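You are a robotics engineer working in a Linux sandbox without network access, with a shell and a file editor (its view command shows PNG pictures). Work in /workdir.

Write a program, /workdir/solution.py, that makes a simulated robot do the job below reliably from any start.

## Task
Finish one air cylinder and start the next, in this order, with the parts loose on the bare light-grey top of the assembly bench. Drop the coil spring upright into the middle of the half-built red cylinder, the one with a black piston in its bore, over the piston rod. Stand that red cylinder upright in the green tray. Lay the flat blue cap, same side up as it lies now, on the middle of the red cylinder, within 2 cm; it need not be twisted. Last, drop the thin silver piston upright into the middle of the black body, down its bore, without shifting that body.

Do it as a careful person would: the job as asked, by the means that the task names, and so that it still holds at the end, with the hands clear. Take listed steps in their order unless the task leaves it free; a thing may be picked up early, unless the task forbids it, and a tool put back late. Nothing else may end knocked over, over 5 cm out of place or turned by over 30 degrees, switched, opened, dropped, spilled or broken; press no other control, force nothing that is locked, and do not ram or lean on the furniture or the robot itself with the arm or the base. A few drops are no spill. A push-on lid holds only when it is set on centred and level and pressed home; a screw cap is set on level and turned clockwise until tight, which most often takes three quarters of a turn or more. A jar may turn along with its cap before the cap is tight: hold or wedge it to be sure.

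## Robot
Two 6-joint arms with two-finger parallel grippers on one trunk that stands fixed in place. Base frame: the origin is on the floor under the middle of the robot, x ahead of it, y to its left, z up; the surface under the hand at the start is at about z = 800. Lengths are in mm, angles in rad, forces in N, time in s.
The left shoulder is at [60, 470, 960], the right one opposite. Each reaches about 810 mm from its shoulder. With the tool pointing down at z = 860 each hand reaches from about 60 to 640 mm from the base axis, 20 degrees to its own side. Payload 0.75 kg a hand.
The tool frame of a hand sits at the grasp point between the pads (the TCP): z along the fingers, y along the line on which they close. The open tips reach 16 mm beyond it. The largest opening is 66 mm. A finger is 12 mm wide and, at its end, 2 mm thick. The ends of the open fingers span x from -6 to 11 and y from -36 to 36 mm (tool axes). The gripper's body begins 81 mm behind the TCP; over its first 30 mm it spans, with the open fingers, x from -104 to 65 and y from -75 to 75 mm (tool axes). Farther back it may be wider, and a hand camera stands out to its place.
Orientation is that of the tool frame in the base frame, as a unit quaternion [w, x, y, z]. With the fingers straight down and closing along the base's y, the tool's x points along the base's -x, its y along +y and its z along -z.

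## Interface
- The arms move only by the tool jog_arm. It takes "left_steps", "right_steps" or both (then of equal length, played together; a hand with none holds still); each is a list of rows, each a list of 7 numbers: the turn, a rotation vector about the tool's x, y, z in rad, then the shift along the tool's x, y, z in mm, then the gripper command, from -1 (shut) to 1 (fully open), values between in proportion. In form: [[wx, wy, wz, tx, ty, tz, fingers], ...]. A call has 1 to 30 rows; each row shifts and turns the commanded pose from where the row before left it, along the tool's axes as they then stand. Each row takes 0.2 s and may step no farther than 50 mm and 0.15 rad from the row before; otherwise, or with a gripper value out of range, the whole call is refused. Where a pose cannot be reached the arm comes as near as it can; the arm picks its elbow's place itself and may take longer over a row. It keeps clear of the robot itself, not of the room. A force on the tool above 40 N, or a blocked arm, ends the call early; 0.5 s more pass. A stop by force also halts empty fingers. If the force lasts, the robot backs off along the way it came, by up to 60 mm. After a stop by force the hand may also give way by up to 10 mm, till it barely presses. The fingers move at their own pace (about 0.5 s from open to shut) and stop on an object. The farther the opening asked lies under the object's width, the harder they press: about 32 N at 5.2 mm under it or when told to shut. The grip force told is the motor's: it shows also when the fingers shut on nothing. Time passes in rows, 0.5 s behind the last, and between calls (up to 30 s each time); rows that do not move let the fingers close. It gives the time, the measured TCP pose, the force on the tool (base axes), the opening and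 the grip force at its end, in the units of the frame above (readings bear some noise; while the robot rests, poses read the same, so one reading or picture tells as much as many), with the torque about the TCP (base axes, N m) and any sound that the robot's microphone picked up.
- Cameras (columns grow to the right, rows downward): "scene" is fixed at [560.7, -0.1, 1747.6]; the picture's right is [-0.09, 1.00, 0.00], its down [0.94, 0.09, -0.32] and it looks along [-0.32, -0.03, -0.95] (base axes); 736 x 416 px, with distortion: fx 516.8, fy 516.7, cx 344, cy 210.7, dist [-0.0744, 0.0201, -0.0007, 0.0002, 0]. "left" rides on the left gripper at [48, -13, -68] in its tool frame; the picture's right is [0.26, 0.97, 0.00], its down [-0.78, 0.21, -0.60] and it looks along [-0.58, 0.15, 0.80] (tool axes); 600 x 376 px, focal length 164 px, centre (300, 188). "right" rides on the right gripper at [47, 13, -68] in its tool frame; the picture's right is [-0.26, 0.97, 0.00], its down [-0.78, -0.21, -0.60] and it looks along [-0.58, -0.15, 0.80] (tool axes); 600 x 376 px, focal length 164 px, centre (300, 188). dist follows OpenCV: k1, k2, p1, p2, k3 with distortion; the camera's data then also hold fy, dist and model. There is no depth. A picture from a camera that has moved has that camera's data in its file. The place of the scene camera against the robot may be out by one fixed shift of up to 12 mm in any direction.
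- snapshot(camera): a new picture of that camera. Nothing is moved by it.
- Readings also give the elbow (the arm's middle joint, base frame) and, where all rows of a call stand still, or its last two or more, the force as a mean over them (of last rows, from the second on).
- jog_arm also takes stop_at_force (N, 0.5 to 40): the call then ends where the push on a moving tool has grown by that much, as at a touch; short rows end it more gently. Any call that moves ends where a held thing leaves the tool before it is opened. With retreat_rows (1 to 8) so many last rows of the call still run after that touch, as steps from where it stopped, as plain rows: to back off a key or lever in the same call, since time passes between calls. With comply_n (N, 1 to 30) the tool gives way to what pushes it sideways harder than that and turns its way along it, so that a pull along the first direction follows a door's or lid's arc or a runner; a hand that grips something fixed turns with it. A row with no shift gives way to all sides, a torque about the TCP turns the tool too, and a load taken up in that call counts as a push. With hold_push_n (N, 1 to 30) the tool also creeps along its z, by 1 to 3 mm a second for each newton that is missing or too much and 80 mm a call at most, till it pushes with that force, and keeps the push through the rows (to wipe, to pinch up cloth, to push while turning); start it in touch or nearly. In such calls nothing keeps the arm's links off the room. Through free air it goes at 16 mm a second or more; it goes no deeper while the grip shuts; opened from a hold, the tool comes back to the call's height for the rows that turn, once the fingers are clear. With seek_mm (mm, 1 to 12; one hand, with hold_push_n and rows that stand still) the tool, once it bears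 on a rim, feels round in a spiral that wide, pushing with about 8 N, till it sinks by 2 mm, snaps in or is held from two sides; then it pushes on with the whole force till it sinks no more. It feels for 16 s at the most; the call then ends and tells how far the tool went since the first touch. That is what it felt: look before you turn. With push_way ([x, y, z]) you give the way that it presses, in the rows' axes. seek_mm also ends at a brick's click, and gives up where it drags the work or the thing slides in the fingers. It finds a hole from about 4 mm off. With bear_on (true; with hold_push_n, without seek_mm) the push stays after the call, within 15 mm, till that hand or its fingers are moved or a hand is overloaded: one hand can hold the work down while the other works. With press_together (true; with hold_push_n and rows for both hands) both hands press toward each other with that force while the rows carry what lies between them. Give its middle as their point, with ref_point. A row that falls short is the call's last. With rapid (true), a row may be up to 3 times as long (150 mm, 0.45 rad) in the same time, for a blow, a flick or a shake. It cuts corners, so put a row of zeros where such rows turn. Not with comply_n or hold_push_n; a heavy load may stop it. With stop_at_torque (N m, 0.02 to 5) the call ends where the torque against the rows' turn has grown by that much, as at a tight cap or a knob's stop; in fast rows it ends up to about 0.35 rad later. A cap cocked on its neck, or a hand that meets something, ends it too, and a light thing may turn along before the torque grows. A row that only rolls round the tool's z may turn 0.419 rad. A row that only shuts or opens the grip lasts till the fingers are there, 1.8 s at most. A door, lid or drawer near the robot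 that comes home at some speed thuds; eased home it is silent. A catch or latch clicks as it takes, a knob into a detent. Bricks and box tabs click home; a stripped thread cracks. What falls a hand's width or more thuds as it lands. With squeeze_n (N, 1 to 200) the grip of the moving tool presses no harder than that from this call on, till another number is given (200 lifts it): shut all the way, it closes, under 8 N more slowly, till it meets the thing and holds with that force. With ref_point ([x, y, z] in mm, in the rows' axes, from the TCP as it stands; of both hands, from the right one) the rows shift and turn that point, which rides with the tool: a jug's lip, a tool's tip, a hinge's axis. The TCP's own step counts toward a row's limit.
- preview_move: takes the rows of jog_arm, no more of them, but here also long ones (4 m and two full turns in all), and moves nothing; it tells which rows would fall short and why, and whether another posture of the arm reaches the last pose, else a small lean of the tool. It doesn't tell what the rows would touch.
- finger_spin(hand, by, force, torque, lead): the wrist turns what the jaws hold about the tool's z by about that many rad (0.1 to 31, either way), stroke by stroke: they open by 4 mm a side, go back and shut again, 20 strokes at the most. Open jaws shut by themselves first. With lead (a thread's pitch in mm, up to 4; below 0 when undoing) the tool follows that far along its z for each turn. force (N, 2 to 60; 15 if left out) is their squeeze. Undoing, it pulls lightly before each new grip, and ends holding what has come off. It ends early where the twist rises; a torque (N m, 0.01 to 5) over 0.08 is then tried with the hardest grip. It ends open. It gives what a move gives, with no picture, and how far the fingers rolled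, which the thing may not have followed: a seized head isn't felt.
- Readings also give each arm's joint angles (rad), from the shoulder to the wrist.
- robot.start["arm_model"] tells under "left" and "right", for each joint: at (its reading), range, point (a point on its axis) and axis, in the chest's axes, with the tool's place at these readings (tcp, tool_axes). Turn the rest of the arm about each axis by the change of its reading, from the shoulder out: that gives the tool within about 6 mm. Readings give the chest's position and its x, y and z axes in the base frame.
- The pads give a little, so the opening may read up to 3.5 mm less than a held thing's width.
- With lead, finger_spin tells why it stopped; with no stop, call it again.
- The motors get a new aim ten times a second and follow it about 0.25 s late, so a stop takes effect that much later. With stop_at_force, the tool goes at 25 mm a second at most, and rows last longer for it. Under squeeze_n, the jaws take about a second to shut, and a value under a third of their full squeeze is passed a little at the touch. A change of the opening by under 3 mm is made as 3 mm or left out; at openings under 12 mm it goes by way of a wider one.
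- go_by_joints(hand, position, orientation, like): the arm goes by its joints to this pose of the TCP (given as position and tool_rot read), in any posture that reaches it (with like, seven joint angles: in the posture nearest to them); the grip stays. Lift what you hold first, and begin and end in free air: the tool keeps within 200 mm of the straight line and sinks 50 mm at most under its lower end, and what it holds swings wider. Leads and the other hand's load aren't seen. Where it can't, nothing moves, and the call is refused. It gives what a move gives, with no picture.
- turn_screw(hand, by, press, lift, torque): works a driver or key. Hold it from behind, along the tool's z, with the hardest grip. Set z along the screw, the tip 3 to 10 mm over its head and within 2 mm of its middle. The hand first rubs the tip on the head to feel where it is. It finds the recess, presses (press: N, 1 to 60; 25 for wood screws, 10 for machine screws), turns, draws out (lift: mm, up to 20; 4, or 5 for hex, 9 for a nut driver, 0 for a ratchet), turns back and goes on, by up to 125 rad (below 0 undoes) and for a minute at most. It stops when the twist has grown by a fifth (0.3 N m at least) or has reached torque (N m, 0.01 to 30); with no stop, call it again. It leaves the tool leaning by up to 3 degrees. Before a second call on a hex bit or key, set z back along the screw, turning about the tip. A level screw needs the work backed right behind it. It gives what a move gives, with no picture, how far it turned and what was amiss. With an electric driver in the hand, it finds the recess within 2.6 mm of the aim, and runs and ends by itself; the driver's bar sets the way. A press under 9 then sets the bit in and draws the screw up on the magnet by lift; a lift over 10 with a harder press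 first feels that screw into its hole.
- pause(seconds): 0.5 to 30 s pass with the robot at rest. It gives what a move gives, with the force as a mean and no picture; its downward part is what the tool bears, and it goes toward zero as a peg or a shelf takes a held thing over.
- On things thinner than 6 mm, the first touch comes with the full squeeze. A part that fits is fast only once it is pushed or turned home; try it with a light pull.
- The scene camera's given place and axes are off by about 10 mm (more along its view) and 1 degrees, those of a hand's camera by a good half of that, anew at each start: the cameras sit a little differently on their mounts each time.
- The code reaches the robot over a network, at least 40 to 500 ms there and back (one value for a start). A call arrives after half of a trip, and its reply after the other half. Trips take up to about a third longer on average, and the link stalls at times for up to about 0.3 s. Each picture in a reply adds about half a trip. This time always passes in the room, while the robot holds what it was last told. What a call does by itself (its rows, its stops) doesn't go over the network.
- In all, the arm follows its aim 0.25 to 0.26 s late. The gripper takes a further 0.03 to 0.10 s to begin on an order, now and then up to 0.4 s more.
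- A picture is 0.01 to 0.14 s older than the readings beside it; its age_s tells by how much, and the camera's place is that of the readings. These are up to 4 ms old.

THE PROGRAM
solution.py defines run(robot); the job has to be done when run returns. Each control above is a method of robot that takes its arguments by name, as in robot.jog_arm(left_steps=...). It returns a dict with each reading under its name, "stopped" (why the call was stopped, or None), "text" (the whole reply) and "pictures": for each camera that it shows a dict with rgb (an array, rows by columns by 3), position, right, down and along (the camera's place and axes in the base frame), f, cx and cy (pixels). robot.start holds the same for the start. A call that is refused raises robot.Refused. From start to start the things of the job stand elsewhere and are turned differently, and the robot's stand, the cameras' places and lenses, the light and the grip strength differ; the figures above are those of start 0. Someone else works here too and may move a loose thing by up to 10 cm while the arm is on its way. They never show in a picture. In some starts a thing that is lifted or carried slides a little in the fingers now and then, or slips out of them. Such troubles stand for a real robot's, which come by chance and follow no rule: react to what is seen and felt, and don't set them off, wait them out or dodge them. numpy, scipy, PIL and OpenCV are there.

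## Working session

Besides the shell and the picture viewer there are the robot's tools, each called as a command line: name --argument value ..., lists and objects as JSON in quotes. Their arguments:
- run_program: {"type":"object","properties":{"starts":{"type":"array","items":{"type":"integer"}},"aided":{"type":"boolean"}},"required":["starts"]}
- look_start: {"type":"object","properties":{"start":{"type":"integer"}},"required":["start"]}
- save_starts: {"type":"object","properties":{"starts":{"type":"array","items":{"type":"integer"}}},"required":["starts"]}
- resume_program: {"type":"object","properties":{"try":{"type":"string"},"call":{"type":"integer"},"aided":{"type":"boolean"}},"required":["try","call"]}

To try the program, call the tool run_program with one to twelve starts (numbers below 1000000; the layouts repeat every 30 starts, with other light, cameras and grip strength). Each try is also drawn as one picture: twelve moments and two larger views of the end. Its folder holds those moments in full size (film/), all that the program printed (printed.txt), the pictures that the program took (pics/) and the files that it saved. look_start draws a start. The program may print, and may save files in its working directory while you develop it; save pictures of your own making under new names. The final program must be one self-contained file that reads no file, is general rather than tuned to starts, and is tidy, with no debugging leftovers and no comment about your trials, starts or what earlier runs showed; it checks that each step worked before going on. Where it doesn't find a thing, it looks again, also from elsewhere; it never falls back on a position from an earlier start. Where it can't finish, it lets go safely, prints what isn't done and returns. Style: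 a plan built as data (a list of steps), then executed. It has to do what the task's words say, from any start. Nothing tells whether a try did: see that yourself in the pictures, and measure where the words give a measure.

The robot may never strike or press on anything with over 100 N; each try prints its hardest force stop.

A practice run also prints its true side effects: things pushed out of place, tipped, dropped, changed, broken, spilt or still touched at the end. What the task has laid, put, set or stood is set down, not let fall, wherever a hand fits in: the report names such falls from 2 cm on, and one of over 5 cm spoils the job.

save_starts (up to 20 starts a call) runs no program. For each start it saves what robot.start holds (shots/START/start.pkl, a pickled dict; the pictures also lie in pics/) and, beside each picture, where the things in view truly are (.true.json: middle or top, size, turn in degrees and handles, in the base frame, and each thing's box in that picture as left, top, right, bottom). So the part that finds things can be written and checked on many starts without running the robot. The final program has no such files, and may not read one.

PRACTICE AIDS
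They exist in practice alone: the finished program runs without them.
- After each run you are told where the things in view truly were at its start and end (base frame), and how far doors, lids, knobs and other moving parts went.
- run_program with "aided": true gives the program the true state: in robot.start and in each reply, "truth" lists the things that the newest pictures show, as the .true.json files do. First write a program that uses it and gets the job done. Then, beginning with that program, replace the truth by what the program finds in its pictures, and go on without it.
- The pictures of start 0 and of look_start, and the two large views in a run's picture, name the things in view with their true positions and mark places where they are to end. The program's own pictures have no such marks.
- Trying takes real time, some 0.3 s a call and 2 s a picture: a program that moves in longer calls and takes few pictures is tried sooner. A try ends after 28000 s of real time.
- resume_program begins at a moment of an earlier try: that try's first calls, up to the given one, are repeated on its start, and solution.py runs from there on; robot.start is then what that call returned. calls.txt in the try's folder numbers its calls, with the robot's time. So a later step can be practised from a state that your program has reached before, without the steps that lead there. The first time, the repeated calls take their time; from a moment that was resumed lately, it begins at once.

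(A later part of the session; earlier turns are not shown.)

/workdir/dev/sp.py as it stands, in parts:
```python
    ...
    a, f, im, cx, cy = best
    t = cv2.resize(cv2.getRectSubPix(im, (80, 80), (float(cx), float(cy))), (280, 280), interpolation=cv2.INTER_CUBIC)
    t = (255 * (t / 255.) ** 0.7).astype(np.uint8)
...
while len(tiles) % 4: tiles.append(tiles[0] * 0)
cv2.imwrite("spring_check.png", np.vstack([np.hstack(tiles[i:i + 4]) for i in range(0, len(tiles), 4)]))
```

run_program --starts '[126,127,128,129,130,131,132,133,134]'

```text
start 126: the program ran to its end; ended at 343 s after 252 calls; force stops 0; side effects: none; picture: runs/030_start126/film.png
truly, at the start (base frame, mm): coil spring middle [410.0, -176.0, 807.0], turned 137.0 degrees; half-built cylinder middle [475.0, -163.0, 812.0], turned -90.0 degrees; finished tray top [464.0, -314.0, 803.0], turned -119.0 degrees; dispensed cylinder cap middle [290.0, -299.0, 804.0], turned 165.0 degrees; thin piston middle [523.0, -30.0, 810.0], turned 98.0 degrees; narrow-bore cylinder body middle [561.0, 90.0, 811.0], turned -108.0 degrees; finished tray middle [464.0, -314.0, 807.0], turned -119.0 degrees; wide piston middle [475.0, -163.0, 813.0], turned -105.0 degrees; gauge lever middle [657.0, -373.0, 940.0], turned to -0.0 degrees (shut 0.0, open 55.0); gauge foot middle [708.0, -407.0, 848.0], slid to -0.0 (shut 0.0, open 58.0); right plug front thumb screw middle [684.0, -88.0, 860.0], turned to 0.0 degrees (shut 0.0, open 270.0); right signal plug middle [707.0, -88.0, 851.0], turned -90.0 degrees; leak tester guard middle [716.0, -530.0, 867.0], turned to 0.0 degrees (shut 0.0, open 100.0); right signal cable middle [741.0, -61.0, 862.0]
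truly, at the end (base frame, mm): half-built cylinder middle [468.0, -313.0, 816.0], turned -111.0 degrees; finished tray top [464.0, -314.0, 803.0], turned -119.0 degrees; dispensed cylinder cap middle [468.0, -313.0, 830.0], turned 150.0 degrees; thin piston middle [561.0, 90.0, 813.0], turned 128.0 degrees; narrow-bore cylinder body middle [561.0, 90.0, 811.0], turned -108.0 degrees; finished tray middle [464.0, -314.0, 807.0], turned -119.0 degrees; gauge lever middle [657.0, -373.0, 940.0], turned to -0.0 degrees (shut 0.0, open 55.0)
truly, parts that move: gauge lever turns from 0 (shut) to 55 (open) degrees: -0 at the start, -0 to -0 on the way, -0 at the end; gauge foot slides from 0 (shut) to 58 (open) mm: -0 at the start, -0 to -0 on the way, -0 at the end; right plug front thumb screw turns from 0 (shut) to 270 (open) degrees: 0 at the start, 0 to 0 on the way, 0 at the end; leak tester guard turns from 0 (shut) to 100 (open) degrees: 0 at the start, 0 to 0 on the way, 0 at the end; right plug rear thumb screw turns from 0 (shut) to 270 (open) degrees: 0 at the start, 0 to 0 on the way, 0 at the end; spring shuttle slides from 0 (shut) to 76 (open) mm: 0 at the start, 0 to 0 on the way, 0 at the end; cap feed key slides from 0 (shut) to 3 (open) mm: -0 at the start, -0 to -0 on the way, -0 at the end

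start 127: the program ran to its end; ended at 431 s after 267 calls; force stops 0; side effects: none; picture: runs/030_start127/film.png
truly, at the start (base frame, mm): coil spring middle [453.0, 77.0, 807.0], turned 23.0 degrees; half-built cylinder middle [494.0, -23.0, 812.0], turned -90.0 degrees; finished tray top [489.0, -290.0, 803.0], turned -115.0 degrees; dispensed cylinder cap middle [310.0, -176.0, 804.0], turned 130.0 degrees; thin piston middle [333.0, 1.0, 810.0], turned -91.0 degrees; narrow-bore cylinder body middle [436.0, 161.0, 811.0], turned 62.0 degrees; wide piston middle [494.0, -23.0, 813.0], turned -105.0 degrees; finished tray middle [489.0, -290.0, 807.0], turned -115.0 degrees
truly, at the end (base frame, mm): half-built cylinder middle [493.0, -287.0, 816.0], turned -112.0 degrees; finished tray top [489.0, -290.0, 803.0], turned -115.0 degrees; dispensed cylinder cap middle [493.0, -287.0, 830.0], turned 104.0 degrees; thin piston middle [435.0, 161.0, 813.0], turned -69.0 degrees; narrow-bore cylinder body middle [436.0, 161.0, 811.0], turned 62.0 degrees; finished tray middle [489.0, -290.0, 807.0], turned -115.0 degrees
truly, parts that move: right plug front thumb screw turns from 0 (shut) to 270 (open) degrees: 0 at the start, 0 to 0 on the way, 0 at the end; right plug rear thumb screw turns from 0 (shut) to 270 (open) degrees: 0 at the start, 0 to 0 on the way, 0 at the end; gauge lever turns from 0 (shut) to 55 (open) degrees: -0 at the start, -0 to -0 on the way, -0 at the end; gauge zero key slides from 0 (shut) to 3 (open) mm: -0 at the start, -0 to -0 on the way, -0 at the end; gauge foot slides from 0 (shut) to 58 (open) mm: -0 at the start, -0 to -0 on the way, -0 at the end; leak tester guard turns from 0 (shut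) to 100 (open) degrees: 0 at the start, 0 to 0 on the way, 0 at the end; test key slides from 0 (shut) to 3 (open) mm: -0 at the start, -0 to -0 on the way, -0 at the end

start 128: the program ran to its end; ended at 376 s after 306 calls; force stops 0; side effects: none; picture: runs/030_start128/film.png
truly, at the start (base frame, mm): coil spring middle [475.0, 8.0, 807.0], turned 133.0 degrees; half-built cylinder middle [475.0, -58.0, 812.0], turned -90.0 degrees; finished tray top [470.0, -234.0, 803.0], turned 42.0 degrees; dispensed cylinder cap middle [305.0, -87.0, 804.0], turned 57.0 degrees; thin piston middle [269.0, 115.0, 810.0], turned 154.0 degrees; narrow-bore cylinder body middle [435.0, 122.0, 811.0], turned 63.0 degrees; finished tray middle [470.0, -234.0, 807.0], turned 42.0 degrees; wide piston middle [475.0, -58.0, 813.0], turned -105.0 degrees; right plug front thumb screw middle [684.0, -238.0, 860.0], turned to 0.0 degrees (shut 0.0, open 270.0); right signal plug middle [707.0, -238.0, 851.0], turned -90.0 degrees; right signal cable middle [741.0, -211.0, 862.0]; gauge lever middle [656.0, -523.0, 940.0], turned to -0.0 degrees (shut 0.0, open 55.0)
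truly, at the end (base frame, mm): half-built cylinder middle [472.0, -233.0, 816.0], turned -104.0 degrees; finished tray top [470.0, -234.0, 803.0], turned 42.0 degrees; dispensed cylinder cap middle [472.0, -233.0, 830.0], turned 29.0 degrees; thin piston middle [434.0, 122.0, 813.0], turned 171.0 degrees; narrow-bore cylinder body middle [433.0, 122.0, 811.0], turned 63.0 degrees; finished tray middle [470.0, -234.0, 807.0], turned 42.0 degrees; gauge lever middle [656.0, -523.0, 940.0], turned to -0.0 degrees (shut 0.0, open 55.0)
truly, parts that move: right plug front thumb screw turns from 0 (shut) to 270 (open) degrees: 0 at the start, 0 to 0 on the way, 0 at the end; gauge lever turns from 0 (shut) to 55 (open) degrees: -0 at the start, -0 to -0 on the way, -0 at the end; gauge foot slides from 0 (shut) to 58 (open) mm: -0 at the start, -0 to -0 on the way, -0 at the end; spring shuttle slides from 0 (shut) to 76 (open) mm: 0 at the start, 0 to 0 on the way, 0 at the end

start 129: the program ran to its end; ended at 358 s after 276 calls; force stops 0; side effects: none; picture: runs/030_start129/film.png
truly, at the start (base frame, mm): half-built cylinder middle [525.0, -22.0, 812.0], turned -90.0 degrees; finished tray top [540.0, -297.0, 803.0], turned 162.0 degrees; dispensed cylinder cap middle [471.0, -140.0, 804.0], turned 13.0 degrees; thin piston middle [531.0, 34.0, 810.0], turned 51.0 degrees; narrow-bore cylinder body middle [460.0, 174.0, 811.0], turned -2.0 degrees; wide piston middle [525.0, -22.0, 813.0], turned -105.0 degrees; finished tray middle [540.0, -297.0, 807.0], turned 162.0 degrees; gauge lever middle [707.0, -272.0, 940.0], turned to -0.0 degrees (shut 0.0, open 55.0)
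truly, at the end (base frame, mm): half-built cylinder middle [537.0, -294.0, 816.0], turned -124.0 degrees; finished tray top [540.0, -297.0, 803.0], turned 162.0 degrees; dispensed cylinder cap middle [537.0, -294.0, 830.0], turned -7.0 degrees; thin piston middle [461.0, 174.0, 813.0], turned 54.0 degrees; narrow-bore cylinder body middle [461.0, 174.0, 811.0], turned -2.0 degrees; finished tray middle [540.0, -297.0, 807.0], turned 162.0 degrees
truly, parts that move: gauge lever turns from 0 (shut) to 55 (open) degrees: -0 at the start, -0 to -0 on the way, -0 at the end; right plug front thumb screw turns from 0 (shut) to 270 (open) degrees: 0 at the start, 0 to 0 on the way, 0 at the end; gauge zero key slides from 0 (shut) to 3 (open) mm: -0 at the start, -0 to -0 on the way, -0 at the end; gauge foot slides from 0 (shut) to 58 (open) mm: -0 at the start, -0 to -0 on the way, -0 at the end; leak tester guard turns from 0 (shut) to 100 (open) degrees: 0 at the start, 0 to 0 on the way, 0 at the end; test key slides from 0 (shut) to 3 (open) mm: -0 at the start, -0 to -0 on the way, -0 at the end; right plug rear thumb screw turns from 0 (shut) to 270 (open) degrees: 0 at the start, 0 to 0 on the way, 0 at the end; spring shuttle slides from 0 (shut) to 76 (open) mm: 0 at the start, 0 to 0 on the way, 0 at the end

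start 130: the program ran to its end; ended at 360 s after 265 calls; force stops 0; side effects: none; picture: runs/030_start130/film.png
truly, at the start (base frame, mm): coil spring middle [399.0, 26.0, 807.0], turned -42.0 degrees; half-built cylinder middle [475.0, -53.0, 812.0], turned -90.0 degrees; finished tray top [548.0, -263.0, 803.0], turned -88.0 degrees; dispensed cylinder cap middle [412.0, -176.0, 804.0], turned 46.0 degrees; thin piston middle [383.0, 191.0, 810.0], turned -165.0 degrees; narrow-bore cylinder body middle [421.0, 100.0, 811.0], turned 11.0 degrees; wide piston middle [475.0, -53.0, 813.0], turned -105.0 degrees; finished tray middle [548.0, -263.0, 807.0], turned -88.0 degrees; gauge lever middle [657.0, -323.0, 940.0], turned to -0.0 degrees (shut 0.0, open 55.0); gauge zero key middle [710.0, -367.0, 961.0], slid to -0.0 (shut 0.0, open 3.0); gauge foot middle [708.0, -357.0, 848.0], slid to -0.0 (shut 0.0, open 58.0); right signal plug middle [707.0, -38.0, 851.0], turned -90.0 degrees
truly, at the end (base frame, mm): half-built cylinder middle [554.0, -260.0, 816.0], turned -122.0 degrees; finished tray top [548.0, -263.0, 803.0], turned -88.0 degrees; dispensed cylinder cap middle [554.0, -260.0, 830.0], turned 8.0 degrees; thin piston middle [421.0, 100.0, 813.0], turned -167.0 degrees; narrow-bore cylinder body middle [421.0, 100.0, 811.0], turned 11.0 degrees; finished tray middle [548.0, -263.0, 807.0], turned -88.0 degrees; gauge lever middle [657.0, -323.0, 940.0], turned to -0.0 degrees (shut 0.0, open 55.0)
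truly, parts that move: gauge lever turns from 0 (shut) to 55 (open) degrees: -0 at the start, -0 to -0 on the way, -0 at the end; gauge zero key slides from 0 (shut) to 3 (open) mm: -0 at the start, -0 to -0 on the way, -0 at the end; gauge foot slides from 0 (shut) to 58 (open) mm: -0 at the start, -0 to -0 on the way, -0 at the end; right plug front thumb screw turns from 0 (shut) to 270 (open) degrees: 0 at the start, 0 to 0 on the way, 0 at the end; leak tester guard turns from 0 (shut) to 100 (open) degrees: 0 at the start, 0 to 0 on the way, 0 at the end; test key slides from 0 (shut) to 3 (open) mm: -0 at the start, -0 to -0 on the way, -0 at the end; right plug rear thumb screw turns from 0 (shut) to 270 (open) degrees: 0 at the start, 0 to 0 on the way, 0 at the end; cap feed key slides from 0 (shut) to 3 (open) mm: -0 at the start, -0 to -0 on the way, -0 at the end

start 131: the program ran to its end; ended at 347 s after 266 calls; force stops 0; side effects: none; picture: runs/030_start131/film.png
truly, at the start (base frame, mm): coil spring middle [546.0, 204.0, 807.0], turned -26.0 degrees; half-built cylinder middle [475.0, 83.0, 812.0], turned -90.0 degrees; finished tray top [496.0, -171.0, 803.0], turned -61.0 degrees; dispensed cylinder cap middle [353.0, 118.0, 804.0], turned 14.0 degrees; thin piston middle [331.0, 221.0, 810.0], turned -129.0 degrees; narrow-bore cylinder body middle [459.0, 165.0, 811.0], turned -117.0 degrees; finished tray middle [496.0, -171.0, 807.0], turned -61.0 degrees; wide piston middle [475.0, 83.0, 813.0], turned -105.0 degrees; right signal plug middle [707.0, -38.0, 851.0], turned -90.0 degrees; gauge lever middle [657.0, -323.0, 940.0], turned to -0.0 degrees (shut 0.0, open 55.0); left plug front thumb screw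 middle [684.0, 317.0, 860.0], turned to 0.0 degrees (shut 0.0, open 270.0); right signal cable middle [741.0, -11.0, 862.0]; left signal plug middle [707.0, 317.0, 851.0], turned -90.0 degrees
truly, at the end (base frame, mm): half-built cylinder middle [503.0, -167.0, 816.0], turned -114.0 degrees; finished tray top [496.0, -171.0, 803.0], turned -61.0 degrees; dispensed cylinder cap middle [503.0, -167.0, 830.0], turned -19.0 degrees; thin piston middle [459.0, 164.0, 813.0], turned -137.0 degrees; narrow-bore cylinder body middle [459.0, 165.0, 811.0], turned -117.0 degrees; gauge lever middle [657.0, -323.0, 940.0], turned to -0.0 degrees (shut 0.0, open 55.0); finished tray middle [496.0, -171.0, 807.0], turned -61.0 degrees
truly, parts that move: gauge lever turns from 0 (shut) to 55 (open) degrees: -0 at the start, -0 to -0 on the way, -0 at the end; left plug front thumb screw turns from 0 (shut) to 270 (open) degrees: 0 at the start, 0 to 0 on the way, 0 at the end; left plug rear thumb screw turns from 0 (shut) to 270 (open) degrees: 0 at the start, 0 to 0 on the way, 0 at the end; right plug front thumb screw turns from 0 (shut) to 270 (open) degrees: 0 at the start, 0 to 0 on the way, 0 at the end; right plug rear thumb screw turns from 0 (shut) to 270 (open) degrees: 0 at the start, 0 to 0 on the way, 0 at the end

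start 132: the program ran to its end; ended at 321 s after 249 calls; force stops 0; side effects: none; picture: runs/030_start132/film.png
truly, at the start (base frame, mm): coil spring middle [444.0, -32.0, 807.0], turned -50.0 degrees; half-built cylinder middle [337.0, -23.0, 812.0], turned -90.0 degrees; finished tray top [470.0, -304.0, 803.0], turned 106.0 degrees; dispensed cylinder cap middle [336.0, -209.0, 804.0], turned 139.0 degrees; thin piston middle [354.0, 154.0, 810.0], turned -41.0 degrees; narrow-bore cylinder body middle [310.0, 84.0, 811.0], turned -131.0 degrees; wide piston middle [337.0, -23.0, 813.0], turned -105.0 degrees; finished tray middle [470.0, -304.0, 807.0], turned 106.0 degrees; right plug front thumb screw middle [684.0, -38.0, 860.0], turned to 0.0 degrees (shut 0.0, open 270.0); right signal plug middle [707.0, -38.0, 851.0], turned -90.0 degrees; gauge lever middle [657.0, -323.0, 940.0], turned to -0.0 degrees (shut 0.0, open 55.0); right signal cable middle [741.0, -11.0, 862.0]; left plug front thumb screw middle [684.0, 317.0, 860.0], turned to 0.0 degrees (shut 0.0, open 270.0); left signal plug middle [707.0, 317.0, 851.0], turned -90.0 degrees
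truly, at the end (base frame, mm): half-built cylinder middle [470.0, -303.0, 816.0], turned -127.0 degrees; finished tray top [470.0, -304.0, 803.0], turned 106.0 degrees; dispensed cylinder cap middle [470.0, -303.0, 830.0], turned 118.0 degrees; thin piston middle [310.0, 84.0, 813.0], turned -37.0 degrees; narrow-bore cylinder body middle [310.0, 84.0, 811.0], turned -131.0 degrees; finished tray middle [470.0, -304.0, 807.0], turned 106.0 degrees; gauge lever middle [657.0, -323.0, 940.0], turned to -0.0 degrees (shut 0.0, open 55.0)
truly, parts that move: right plug front thumb screw turns from 0 (shut) to 270 (open) degrees: 0 at the start, 0 to 0 on the way, 0 at the end; gauge lever turns from 0 (shut) to 55 (open) degrees: -0 at the start, -0 to -0 on the way, -0 at the end; left plug front thumb screw turns from 0 (shut) to 270 (open) degrees: 0 at the start, 0 to 0 on the way, 0 at the end; gauge zero key slides from 0 (shut) to 3 (open) mm: -0 at the start, -0 to -0 on the way, -0 at the end; gauge foot slides from 0 (shut) to 58 (open) mm: -0 at the start, -0 to -0 on the way, -0 at the end; leak tester guard turns from 0 (shut) to 100 (open) degrees: 0 at the start, 0 to 0 on the way, 0 at the end; test key slides from 0 (shut) to 3 (open) mm: -0 at the start, -0 to -0 on the way, -0 at the end; right plug rear thumb screw turns from 0 (shut) to 270 (open) degrees: 0 at the start, 0 to 0 on the way, 0 at the end

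start 133: the program ran to its end; ended at 405 s after 286 calls; force stops 0; side effects: none; picture: runs/030_start133/film.png
truly, at the start (base frame, mm): coil spring middle [599.0, 35.0, 807.0], turned -101.0 degrees; half-built cylinder middle [525.0, 24.0, 812.0], turned -90.0 degrees; finished tray top [590.0, -155.0, 803.0], turned -90.0 degrees; dispensed cylinder cap middle [484.0, -150.0, 804.0], turned -100.0 degrees; thin piston middle [342.0, 136.0, 810.0], turned 156.0 degrees; narrow-bore cylinder body middle [442.0, 216.0, 811.0], turned -40.0 degrees; wide piston middle [525.0, 24.0, 813.0], turned -105.0 degrees; finished tray middle [590.0, -155.0, 807.0], turned -90.0 degrees; right plug front thumb screw middle [734.0, -38.0, 860.0], turned to 0.0 degrees (shut 0.0, open 270.0); left plug front thumb screw middle [734.0, 317.0, 860.0], turned to 0.0 degrees (shut 0.0, open 270.0); gauge lever middle [707.0, -323.0, 940.0], turned to -0.0 degrees (shut 0.0, open 55.0); right signal plug middle [757.0, -38.0, 851.0], turned -90.0 degrees; left signal plug middle [757.0, 317.0, 851.0], turned -90.0 degrees
truly, at the end (base frame, mm): half-built cylinder middle [600.0, -152.0, 816.0], turned -112.0 degrees; finished tray top [590.0, -155.0, 803.0], turned -90.0 degrees; dispensed cylinder cap middle [600.0, -152.0, 830.0], turned -111.0 degrees; thin piston middle [442.0, 216.0, 813.0], turned 156.0 degrees; narrow-bore cylinder body middle [442.0, 216.0, 811.0], turned -39.0 degrees
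truly, parts that move: right plug front thumb screw turns from 0 (shut) to 270 (open) degrees: 0 at the start, 0 to 0 on the way, 0 at the end; left plug front thumb screw turns from 0 (shut) to 270 (open) degrees: 0 at the start, 0 to 0 on the way, 0 at the end; gauge lever turns from 0 (shut) to 55 (open) degrees: -0 at the start, -0 to -0 on the way, -0 at the end; left plug rear thumb screw turns from 0 (shut) to 270 (open) degrees: 0 at the start, 0 to 0 on the way, 0 at the end; gauge zero key slides from 0 (shut) to 3 (open) mm: -0 at the start, -0 to -0 on the way, -0 at the end; gauge foot slides from 0 (shut) to 58 (open) mm: -0 at the start, -0 to -0 on the way, -0 at the end; leak tester guard turns from 0 (shut) to 100 (open) degrees: 0 at the start, 0 to 0 on the way, 0 at the end; test key slides from 0 (shut) to 3 (open) mm: -0 at the start, -0 to -0 on the way, -0 at the end
While trying to drop the coil spring into the red cylinder: the spring part was not at its place.

start 134: the program ran to its end; ended at 324 s after 254 calls; force stops 0; side effects: none; picture: runs/030_start134/film.png
truly, at the start (base frame, mm): coil spring middle [442.0, 207.0, 807.0], turned -70.0 degrees; half-built cylinder middle [475.0, 81.0, 812.0], turned -90.0 degrees; finished tray top [435.0, -102.0, 803.0], turned -97.0 degrees; dispensed cylinder cap middle [301.0, -92.0, 804.0], turned 39.0 degrees; thin piston middle [348.0, 148.0, 810.0], turned -57.0 degrees; narrow-bore cylinder body middle [425.0, 152.0, 811.0], turned -54.0 degrees; finished tray middle [435.0, -102.0, 807.0], turned -97.0 degrees; wide piston middle [475.0, 81.0, 813.0], turned -105.0 degrees; left plug front thumb screw middle [684.0, 267.0, 860.0], turned to 0.0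 degrees (shut 0.0, open 270.0); wide-bore cylinder body middle [697.0, 465.0, 981.0], turned -78.0 degrees; left signal plug middle [707.0, 267.0, 851.0], turned -90.0 degrees; right plug front thumb screw middle [684.0, -88.0, 860.0], turned to 0.0 degrees (shut 0.0, open 270.0); left plug rear thumb screw middle [730.0, 267.0, 860.0], turned to 0.0 degrees (shut 0.0, open 270.0); left signal cable middle [740.0, 301.0, 858.0]; right signal plug middle [707.0, -88.0, 851.0], turned -90.0 degrees; workpiece pallet middle [755.0, 498.0, 954.0], turned -90.0 degrees
truly, at the end (base frame, mm): half-built cylinder middle [440.0, -54.0, 816.0], turned -107.0 degrees; finished tray top [435.0, -102.0, 803.0], turned -97.0 degrees; dispensed cylinder cap middle [440.0, -54.0, 830.0], turned 29.0 degrees; thin piston middle [424.0, 152.0, 813.0], turned -60.0 degrees; narrow-bore cylinder body middle [425.0, 152.0, 811.0], turned -54.0 degrees
truly, parts that move: left plug front thumb screw turns from 0 (shut) to 270 (open) degrees: 0 at the start, 0 to 0 on the way, 0 at the end; right plug front thumb screw turns from 0 (shut) to 270 (open) degrees: 0 at the start, 0 to 0 on the way, 0 at the end; left plug rear thumb screw turns from 0 (shut) to 270 (open) degrees: 0 at the start, 0 to 0 on the way, 0 at the end; right plug rear thumb screw turns from 0 (shut) to 270 (open) degrees: 0 at the start, 0 to 0 on the way, 0 at the end
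```

run_program --starts '[135,136,137,138,139,140,141,142,143]'

```text
start 135: the program ran to its end; ended at 338 s after 278 calls; force stops 0; side effects: none; picture: runs/031_start135/film.png
truly, at the start (base frame, mm): coil spring middle [530.0, -303.0, 807.0], turned -127.0 degrees; half-built cylinder middle [475.0, -262.0, 812.0], turned -90.0 degrees; finished tray top [579.0, -483.0, 803.0], turned 68.0 degrees; dispensed cylinder cap middle [305.0, -319.0, 804.0], turned -2.0 degrees; thin piston middle [463.0, -171.0, 810.0], turned -52.0 degrees; narrow-bore cylinder body middle [548.0, 27.0, 811.0], turned 157.0 degrees; wide piston middle [475.0, -262.0, 813.0], turned -105.0 degrees; gauge lever middle [657.0, -372.0, 940.0], turned to -0.0 degrees (shut 0.0, open 55.0); finished tray middle [579.0, -483.0, 807.0], turned 68.0 degrees; gauge foot middle [708.0, -407.0, 848.0], slid to -0.0 (shut 0.0, open 58.0); right plug front thumb screw middle [684.0, -88.0, 860.0], turned to 0.0 degrees (shut 0.0, open 270.0); leak tester guard middle [716.0, -530.0, 867.0], turned to 0.0 degrees (shut 0.0, open 100.0); right signal plug middle [707.0, -88.0, 851.0], turned -90.0 degrees; test key middle [706.0, -590.0, 845.0], slid to -0.0 (shut 0.0, open 3.0)
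truly, at the end (base frame, mm): coil spring middle [571.0, -509.0, 819.0], turned -151.0 degrees; half-built cylinder middle [572.0, -509.0, 816.0], turned -122.0 degrees; finished tray top [579.0, -483.0, 803.0], turned 68.0 degrees; dispensed cylinder cap middle [572.0, -509.0, 830.0], turned -34.0 degrees; thin piston middle [548.0, 27.0, 813.0], turned -21.0 degrees; narrow-bore cylinder body middle [548.0, 27.0, 811.0], turned 157.0 degrees; gauge lever middle [657.0, -372.0, 940.0], turned to -0.0 degrees (shut 0.0, open 55.0); finished tray middle [579.0, -483.0, 807.0], turned 68.0 degrees
truly, parts that move: gauge lever turns from 0 (shut) to 55 (open) degrees: -0 at the start, -0 to -0 on the way, -0 at the end; gauge foot slides from 0 (shut) to 58 (open) mm: -0 at the start, -0 to -0 on the way, -0 at the end; right plug front thumb screw turns from 0 (shut) to 270 (open) degrees: 0 at the start, 0 to 0 on the way, 0 at the end; leak tester guard turns from 0 (shut) to 100 (open) degrees: 0 at the start, 0 to 0 on the way, 0 at the end; test key slides from 0 (shut) to 3 (open) mm: -0 at the start, -0 to -0 on the way, -0 at the end; right plug rear thumb screw turns from 0 (shut) to 270 (open) degrees: 0 at the start, 0 to 0 on the way, 0 at the end; cap feed key slides from 0 (shut) to 3 (open) mm: -0 at the start, -0 to -0 on the way, -0 at the end; parts scale tare button slides from 0 (shut) to 2 (open) mm: -0 at the start, -0 to -0 on the way, -0 at the end

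start 136: the program ran to its end; ended at 434 s after 304 calls; force stops 0; side effects: none; picture: runs/031_start136/film.png
truly, at the start (base frame, mm): coil spring middle [482.0, 122.0, 807.0], turned -77.0 degrees; half-built cylinder middle [525.0, 60.0, 812.0], turned -90.0 degrees; finished tray top [516.0, -176.0, 803.0], turned 180.0 degrees; dispensed cylinder cap middle [422.0, -62.0, 804.0], turned -27.0 degrees; thin piston middle [399.0, 37.0, 810.0], turned 18.0 degrees; narrow-bore cylinder body middle [511.0, 254.0, 811.0], turned 160.0 degrees; finished tray middle [516.0, -176.0, 807.0], turned 180.0 degrees; wide piston middle [525.0, 60.0, 813.0], turned -105.0 degrees; right signal plug middle [757.0, -88.0, 851.0], turned -90.0 degrees
truly, at the end (base frame, mm): half-built cylinder middle [515.0, -178.0, 816.0], turned -108.0 degrees; finished tray top [516.0, -176.0, 803.0], turned 180.0 degrees; dispensed cylinder cap middle [515.0, -178.0, 830.0], turned -33.0 degrees; thin piston middle [511.0, 253.0, 813.0], turned 56.0 degrees; narrow-bore cylinder body middle [511.0, 254.0, 811.0], turned 160.0 degrees; finished tray middle [516.0, -176.0, 807.0], turned 180.0 degrees
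truly, parts that move: left plug front thumb screw turns from 0 (shut) to 270 (open) degrees: 0 at the start, 0 to 0 on the way, 0 at the end; left plug rear thumb screw turns from 0 (shut) to 270 (open) degrees: 0 at the start, 0 to 0 on the way, 0 at the end; right plug front thumb screw turns from 0 (shut) to 270 (open) degrees: 0 at the start, 0 to 0 on the way, 0 at the end; right plug rear thumb screw turns from 0 (shut) to 270 (open) degrees: 0 at the start, 0 to 0 on the way, 0 at the end; gauge lever turns from 0 (shut) to 55 (open) degrees: -0 at the start, -0 to -0 on the way, -0 at the end; gauge foot slides from 0 (shut) to 58 (open) mm: -0 at the start, -0 to -0 on the way, -0 at the end

start 137: the program ran to its end; ended at 391 s after 257 calls; force stops 0; side effects: none; picture: runs/031_start137/film.png
truly, at the start (base frame, mm): coil spring middle [528.0, 57.0, 807.0], turned -39.0 degrees; half-built cylinder middle [344.0, -23.0, 812.0], turned -90.0 degrees; finished tray top [345.0, -271.0, 803.0], turned -76.0 degrees; dispensed cylinder cap middle [400.0, -50.0, 804.0], turned -98.0 degrees; thin piston middle [361.0, 80.0, 810.0], turned -51.0 degrees; narrow-bore cylinder body middle [445.0, 248.0, 811.0], turned -110.0 degrees; wide piston middle [344.0, -23.0, 813.0], turned -105.0 degrees; finished tray middle [345.0, -271.0, 807.0], turned -76.0 degrees; left plug front thumb screw middle [684.0, 317.0, 860.0], turned to 0.0 degrees (shut 0.0, open 270.0); left signal plug middle [707.0, 317.0, 851.0], turned -90.0 degrees; gauge lever middle [657.0, -322.0, 940.0], turned to -0.0 degrees (shut 0.0, open 55.0); left signal cable middle [740.0, 351.0, 858.0]; wide-bore cylinder body middle [697.0, 515.0, 981.0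], turned -78.0 degrees; right signal plug middle [707.0, -38.0, 851.0], turned -90.0 degrees
truly, at the end (base frame, mm): half-built cylinder middle [346.0, -270.0, 816.0], turned -113.0 degrees; finished tray top [345.0, -271.0, 803.0], turned -75.0 degrees; dispensed cylinder cap middle [346.0, -270.0, 830.0], turned -114.0 degrees; thin piston middle [445.0, 248.0, 813.0], turned -28.0 degrees; narrow-bore cylinder body middle [445.0, 248.0, 811.0], turned -110.0 degrees; finished tray middle [345.0, -271.0, 807.0], turned -75.0 degrees
truly, parts that move: left plug front thumb screw turns from 0 (shut) to 270 (open) degrees: 0 at the start, 0 to 0 on the way, 0 at the end; gauge lever turns from 0 (shut) to 55 (open) degrees: -0 at the start, -0 to -0 on the way, -0 at the end; right plug front thumb screw turns from 0 (shut) to 270 (open) degrees: 0 at the start, 0 to 0 on the way, 0 at the end; right plug rear thumb screw turns from 0 (shut) to 270 (open) degrees: 0 at the start, 0 to 0 on the way, 0 at the end; gauge foot slides from 0 (shut) to 58 (open) mm: -0 at the start, -0 to -0 on the way, -0 at the end

start 138: the program ran to its end; ended at 412 s after 289 calls; force stops 0; side effects: none; picture: runs/031_start138/film.png
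truly, at the start (base frame, mm): coil spring middle [590.0, 257.0, 807.0], turned -42.0 degrees; half-built cylinder middle [525.0, 86.0, 812.0], turned -90.0 degrees; finished tray top [497.0, -189.0, 803.0], turned 135.0 degrees; dispensed cylinder cap middle [397.0, -41.0, 804.0], turned -103.0 degrees; thin piston middle [434.0, 97.0, 810.0], turned -33.0 degrees; narrow-bore cylinder body middle [508.0, 194.0, 811.0], turned 139.0 degrees; finished tray middle [497.0, -189.0, 807.0], turned 135.0 degrees; wide piston middle [525.0, 86.0, 813.0], turned -105.0 degrees; gauge lever middle [707.0, -323.0, 940.0], turned to -0.0 degrees (shut 0.0, open 55.0)
truly, at the end (base frame, mm): half-built cylinder middle [504.0, -182.0, 816.0], turned -120.0 degrees; finished tray top [498.0, -189.0, 803.0], turned 135.0 degrees; dispensed cylinder cap middle [504.0, -182.0, 830.0], turned -26.0 degrees; thin piston middle [463.0, 252.0, 813.0], turned -2.0 degrees; narrow-bore cylinder body middle [463.0, 251.0, 811.0], turned 139.0 degrees; finished tray middle [498.0, -189.0, 807.0], turned 135.0 degrees
truly, parts that move: gauge lever turns from 0 (shut) to 55 (open) degrees: -0 at the start, -0 to -0 on the way, -0 at the end; right plug front thumb screw turns from 0 (shut) to 270 (open) degrees: 0 at the start, 0 to 0 on the way, 0 at the end; right plug rear thumb screw turns from 0 (shut) to 270 (open) degrees: 0 at the start, 0 to 0 on the way, 0 at the end; gauge foot slides from 0 (shut) to 58 (open) mm: -0 at the start, -0 to -0 on the way, -0 at the end; leak tester guard turns from 0 (shut) to 100 (open) degrees: 0 at the start, 0 to 0 on the way, 0 at the end; right clamp knob turns from 0 (shut) to 90 (open) degrees: 0 at the start, 0 to 0 on the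 way, 0 at the end; coupler strap slides from 0 (shut) to 8 (open) mm: 0 at the start, 0 to 0 on the way, 0 at the end
While trying to drop the thin piston into the black body: the black part was not at its place.

start 139: the program ran to its end; ended at 328 s after 257 calls; force stops 0; side effects: none; picture: runs/031_start139/film.png
truly, at the start (base frame, mm): coil spring middle [511.0, -42.0, 807.0], turned 68.0 degrees; half-built cylinder middle [475.0, -88.0, 812.0], turned -90.0 degrees; finished tray top [565.0, -413.0, 803.0], turned -91.0 degrees; dispensed cylinder cap middle [357.0, -79.0, 804.0], turned -166.0 degrees; thin piston middle [265.0, 12.0, 810.0], turned -25.0 degrees; narrow-bore cylinder body middle [363.0, 103.0, 811.0], turned -90.0 degrees; wide piston middle [475.0, -88.0, 813.0], turned -105.0 degrees; right plug front thumb screw middle [684.0, -38.0, 860.0], turned to 0.0 degrees (shut 0.0, open 270.0); gauge lever middle [657.0, -323.0, 940.0], turned to -0.0 degrees (shut 0.0, open 55.0); right signal plug middle [707.0, -38.0, 851.0], turned -90.0 degrees; right plug rear thumb screw middle [730.0, -38.0, 860.0], turned to 0.0 degrees (shut 0.0, open 270.0); right signal cable middle [741.0, -11.0, 862.0]; finished tray middle [565.0, -413.0, 807.0], turned -91.0 degrees; gauge zero key middle [710.0, -367.0, 961.0], slid to -0.0 (shut 0.0, open 3.0)
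truly, at the end (base frame, mm): half-built cylinder middle [565.0, -413.0, 816.0], turned -125.0 degrees; finished tray top [565.0, -413.0, 803.0], turned -91.0 degrees; dispensed cylinder cap middle [565.0, -413.0, 830.0], turned 157.0 degrees; thin piston middle [364.0, 104.0, 813.0], turned -6.0 degrees; narrow-bore cylinder body middle [363.0, 103.0, 811.0], turned -90.0 degrees; finished tray middle [565.0, -413.0, 807.0], turned -91.0 degrees; gauge lever middle [657.0, -323.0, 940.0], turned to -0.0 degrees (shut 0.0, open 55.0)
truly, parts that move: right plug front thumb screw turns from 0 (shut) to 270 (open) degrees: 0 at the start, 0 to 0 on the way, 0 at the end; gauge lever turns from 0 (shut) to 55 (open) degrees: -0 at the start, -0 to -0 on the way, -0 at the end; right plug rear thumb screw turns from 0 (shut) to 270 (open) degrees: 0 at the start, 0 to 0 on the way, 0 at the end; gauge zero key slides from 0 (shut) to 3 (open) mm: -0 at the start, -0 to -0 on the way, -0 at the end; left plug front thumb screw turns from 0 (shut) to 270 (open) degrees: 0 at the start, 0 to 0 on the way, 0 at the end; left plug rear thumb screw turns from 0 (shut) to 270 (open) degrees: 0 at the start, 0 to 0 on the way, 0 at the end; gauge foot slides from 0 (shut) to 58 (open) mm: -0 at the start, -0 to -0 on the way, -0 at the end; leak tester guard turns from 0 (shut) to 100 (open) degrees: 0 at the start, 0 to 0 on the way, 0 at the end

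start 140: the program ran to its end; ended at 317 s after 255 calls; force stops 0; side effects: none; picture: runs/031_start140/film.png
truly, at the start (base frame, mm): coil spring middle [434.0, 91.0, 807.0], turned -20.0 degrees; half-built cylinder middle [475.0, 8.0, 812.0], turned -90.0 degrees; finished tray top [471.0, -240.0, 803.0], turned 87.0 degrees; dispensed cylinder cap middle [457.0, -56.0, 804.0], turned -155.0 degrees; thin piston middle [424.0, 147.0, 810.0], turned 159.0 degrees; narrow-bore cylinder body middle [563.0, 157.0, 811.0], turned 90.0 degrees; finished tray middle [471.0, -240.0, 807.0], turned 87.0 degrees; wide piston middle [475.0, 8.0, 813.0], turned -105.0 degrees; gauge lever middle [657.0, -222.0, 940.0], turned to -0.0 degrees (shut 0.0, open 55.0); gauge zero key middle [710.0, -267.0, 961.0], slid to -0.0 (shut 0.0, open 3.0); right signal plug middle [707.0, 62.0, 851.0], turned -90.0 degrees
truly, at the end (base frame, mm): half-built cylinder middle [470.0, -242.0, 816.0], turned -104.0 degrees; finished tray top [471.0, -240.0, 803.0], turned 87.0 degrees; dispensed cylinder cap middle [470.0, -242.0, 830.0], turned -156.0 degrees; thin piston middle [563.0, 157.0, 813.0], turned 169.0 degrees; narrow-bore cylinder body middle [563.0, 157.0, 811.0], turned 90.0 degrees; finished tray middle [471.0, -240.0, 807.0], turned 87.0 degrees
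truly, parts that move: gauge lever turns from 0 (shut) to 55 (open) degrees: -0 at the start, -0 to -0 on the way, -0 at the end; gauge zero key slides from 0 (shut) to 3 (open) mm: -0 at the start, -0 to -0 on the way, -0 at the end; right plug front thumb screw turns from 0 (shut) to 270 (open) degrees: 0 at the start, 0 to 0 on the way, 0 at the end; right plug rear thumb screw turns from 0 (shut) to 270 (open) degrees: 0 at the start, 0 to 0 on the way, 0 at the end; leak tester guard turns from 0 (shut) to 100 (open) degrees: 0 at the start, 0 to 0 on the way, 0 at the end; gauge foot slides from 0 (shut) to 58 (open) mm: -0 at the start, -0 to -0 on the way, -0 at the end; test key slides from 0 (shut) to 3 (open) mm: -0 at the start, -0 to -0 on the way, -0 at the end; parts scale tare button slides from 0 (shut) to 2 (open) mm: -0 at the start, -0 to -0 on the way, -0 at the end

start 141: the program ran to its end; ended at 381 s after 276 calls; force stops 0; side effects: none; picture: runs/031_start141/film.png
truly, at the start (base frame, mm): coil spring middle [493.0, 41.0, 807.0], turned -81.0 degrees; half-built cylinder middle [525.0, -87.0, 812.0], turned -90.0 degrees; finished tray top [526.0, -356.0, 803.0], turned -158.0 degrees; dispensed cylinder cap middle [462.0, -194.0, 804.0], turned -67.0 degrees; thin piston middle [440.0, -17.0, 810.0], turned 139.0 degrees; narrow-bore cylinder body middle [576.0, 22.0, 811.0], turned -163.0 degrees; finished tray middle [526.0, -356.0, 807.0], turned -158.0 degrees; wide piston middle [525.0, -87.0, 813.0], turned -105.0 degrees; gauge lever middle [707.0, -272.0, 940.0], turned to -0.0 degrees (shut 0.0, open 55.0); gauge zero key middle [761.0, -317.0, 961.0], slid to -0.0 (shut 0.0, open 3.0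); gauge foot middle [758.0, -307.0, 848.0], slid to -0.0 (shut 0.0, open 58.0); leak tester guard middle [766.0, -430.0, 867.0], turned to 0.0 degrees (shut 0.0, open 100.0); test key middle [756.0, -490.0, 845.0], slid to -0.0 (shut 0.0, open 3.0); right signal plug middle [757.0, 12.0, 851.0], turned -90.0 degrees
truly, at the end (base frame, mm): half-built cylinder middle [521.0, -357.0, 816.0], turned -116.0 degrees; finished tray top [527.0, -355.0, 803.0], turned -158.0 degrees; dispensed cylinder cap middle [521.0, -357.0, 830.0], turned -88.0 degrees; thin piston middle [576.0, 23.0, 813.0], turned 151.0 degrees; narrow-bore cylinder body middle [576.0, 22.0, 811.0], turned -163.0 degrees; finished tray middle [527.0, -355.0, 807.0], turned -158.0 degrees
truly, parts that move: gauge lever turns from 0 (shut) to 55 (open) degrees: -0 at the start, -0 to -0 on the way, -0 at the end; gauge zero key slides from 0 (shut) to 3 (open) mm: -0 at the start, -0 to -0 on the way, -0 at the end; gauge foot slides from 0 (shut) to 58 (open) mm: -0 at the start, -0 to -0 on the way, -0 at the end; leak tester guard turns from 0 (shut) to 100 (open) degrees: 0 at the start, 0 to 0 on the way, 0 at the end; test key slides from 0 (shut) to 3 (open) mm: -0 at the start, -0 to -0 on the way, -0 at the end; parts scale tare button slides from 0 (shut) to 2 (open) mm: -0 at the start, -0 to -0 on the way, -0 at the end; right plug front thumb screw turns from 0 (shut) to 270 (open) degrees: 0 at the start, 0 to 0 on the way, 0 at the end

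start 142: the program ran to its end; ended at 420 s after 272 calls; force stops 0; side effects: none; picture: runs/031_start142/film.png
truly, at the start (base frame, mm): coil spring middle [499.0, 101.0, 807.0], turned 138.0 degrees; half-built cylinder middle [421.0, -23.0, 812.0], turned -90.0 degrees; finished tray top [438.0, -293.0, 803.0], turned 94.0 degrees; dispensed cylinder cap middle [272.0, -148.0, 804.0], turned -145.0 degrees; thin piston middle [268.0, 51.0, 810.0], turned 100.0 degrees; narrow-bore cylinder body middle [385.0, 291.0, 811.0], turned -15.0 degrees; wide piston middle [421.0, -23.0, 813.0], turned -105.0 degrees; finished tray middle [438.0, -293.0, 807.0], turned 94.0 degrees; left plug front thumb screw middle [684.0, 317.0, 860.0], turned to 0.0 degrees (shut 0.0, open 270.0); right signal plug middle [707.0, -38.0, 851.0], turned -90.0 degrees
truly, at the end (base frame, mm): half-built cylinder middle [438.0, -295.0, 816.0], turned -116.0 degrees; finished tray top [438.0, -293.0, 803.0], turned 94.0 degrees; dispensed cylinder cap middle [438.0, -295.0, 830.0], turned -138.0 degrees; thin piston middle [385.0, 291.0, 813.0], turned 141.0 degrees; narrow-bore cylinder body middle [385.0, 291.0, 811.0], turned -15.0 degrees; finished tray middle [438.0, -293.0, 807.0], turned 94.0 degrees
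truly, parts that move: left plug front thumb screw turns from 0 (shut) to 270 (open) degrees: 0 at the start, 0 to 0 on the way, 0 at the end; gauge lever turns from 0 (shut) to 55 (open) degrees: -0 at the start, -0 to -0 on the way, -0 at the end; right plug front thumb screw turns from 0 (shut) to 270 (open) degrees: 0 at the start, 0 to 0 on the way, 0 at the end; right plug rear thumb screw turns from 0 (shut) to 270 (open) degrees: 0 at the start, 0 to 0 on the way, 0 at the end; gauge foot slides from 0 (shut) to 58 (open) mm: -0 at the start, -0 to -0 on the way, -0 at the end
While trying to drop the coil spring into the red cylinder: the spring part was not at its place.

start 143: the program ran to its end; ended at 407 s after 261 calls; force stops 0; side effects: none; picture: runs/031_start143/film.png
truly, at the start (base frame, mm): coil spring middle [475.0, -51.0, 807.0], turned 84.0 degrees; half-built cylinder middle [475.0, -98.0, 812.0], turned -90.0 degrees; finished tray top [511.0, -378.0, 803.0], turned 176.0 degrees; dispensed cylinder cap middle [315.0, -193.0, 804.0], turned 44.0 degrees; thin piston middle [248.0, 12.0, 810.0], turned -39.0 degrees; narrow-bore cylinder body middle [501.0, 126.0, 811.0], turned 72.0 degrees; wide piston middle [475.0, -98.0, 813.0], turned -105.0 degrees; gauge lever middle [657.0, -322.0, 940.0], turned to -0.0 degrees (shut 0.0, open 55.0); finished tray middle [511.0, -378.0, 807.0], turned 176.0 degrees; gauge zero key middle [710.0, -367.0, 961.0], slid to -0.0 (shut 0.0, open 3.0); right plug front thumb screw middle [684.0, -38.0, 860.0], turned to 0.0 degrees (shut 0.0, open 270.0); gauge foot middle [708.0, -357.0, 848.0], slid to -0.0 (shut 0.0, open 58.0); right signal plug middle [707.0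, -38.0, 851.0], turned -90.0 degrees; leak tester guard middle [716.0, -480.0, 867.0], turned to 0.0 degrees (shut 0.0, open 100.0); right signal cable middle [741.0, -11.0, 862.0]; test key middle [706.0, -540.0, 845.0], slid to -0.0 (shut 0.0, open 3.0)
truly, at the end (base frame, mm): half-built cylinder middle [508.0, -375.0, 816.0], turned -119.0 degrees; finished tray top [511.0, -378.0, 803.0], turned 176.0 degrees; dispensed cylinder cap middle [508.0, -375.0, 830.0], turned 9.0 degrees; thin piston middle [502.0, 127.0, 813.0], turned -122.0 degrees; narrow-bore cylinder body middle [502.0, 126.0, 811.0], turned 72.0 degrees; finished tray middle [511.0, -378.0, 807.0], turned 176.0 degrees; gauge lever middle [657.0, -322.0, 940.0], turned to -0.0 degrees (shut 0.0, open 55.0)
truly, parts that move: gauge lever turns from 0 (shut) to 55 (open) degrees: -0 at the start, -0 to -0 on the way, -0 at the end; gauge zero key slides from 0 (shut) to 3 (open) mm: -0 at the start, -0 to -0 on the way, -0 at the end; right plug front thumb screw turns from 0 (shut) to 270 (open) degrees: 0 at the start, 0 to 0 on the way, 0 at the end; gauge foot slides from 0 (shut) to 58 (open) mm: -0 at the start, -0 to -0 on the way, -0 at the end; leak tester guard turns from 0 (shut) to 100 (open) degrees: 0 at the start, 0 to 0 on the way, 0 at the end; test key slides from 0 (shut) to 3 (open) mm: -0 at the start, -0 to -0 on the way, -0 at the end; right plug rear thumb screw turns from 0 (shut) to 270 (open) degrees: 0 at the start, 0 to 0 on the way, 0 at the end; spring shuttle slides from 0 (shut) to 76 (open) mm: 0 at the start, 0 to 0 on the way, 0 at the end
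While trying to drop the coil spring into the red cylinder: the spring part was not at its place.
```

```bash
cd /workdir/dev; sed -i 's/(280, 280)/(220, 220)/; s/% 4/% 6/; s/i + 4/i + 6/; s/len(tiles), 4)/len(tiles), 6)/' sp.py; python sp.py 030 031; ls ../runs/031_start138/film; grep -n snapshot ../runs/031_start138/calls.txt | cut -c1-110
```

```text
00_0s.png
01_34s.png
02_54s.png
03_86s.png
04_104s.png
05_131s.png
06_154s.png
07_195s.png
08_231s.png
09_285s.png
10_336s.png
11_412s.png
11:11 28.0 s snapshot
13:13 30.8 s snapshot
15:15 34.2 s snapshot
17:17 37.0 s snapshot
19:19 40.2 s snapshot
21:21 44.4 s snapshot
26:26 56.2 s snapshot
28:28 59.0 s snapshot
30:30 62.2 s snapshot
32:32 66.3 s snapshot
37:37 89.4 s snapshot
41:41 95.0 s snapshot
47:47 101.1 s snapshot
60:60 117.9 s snapshot
71:71 131.1 s snapshot
77:77 137.0 s snapshot
84:84 145.9 s snapshot
89:89 162.4 s snapshot
93:93 168.1 s snapshot
101:101 176.1 s snapshot
121:121 201.8 s snapshot
151:151 236.8 s snapshot
153:153 241.1 s snapshot
157:157 246.7 s snapshot
164:164 253.8 s snapshot
174:174 267.0 s snapshot
207:207 304.6 s snapshot
212:212 319.2 s snapshot
216:216 324.7 s snapshot
221:221 329.7 s snapshot
237:237 348.8 s snapshot
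239:239 351.5 s snapshot
241:241 354.3 s snapshot
251:251 366.2 s snapshot
267:267 382.8 s snapshot
275:275 391.0 s snapshot
287:287 405.1 s snapshot
```

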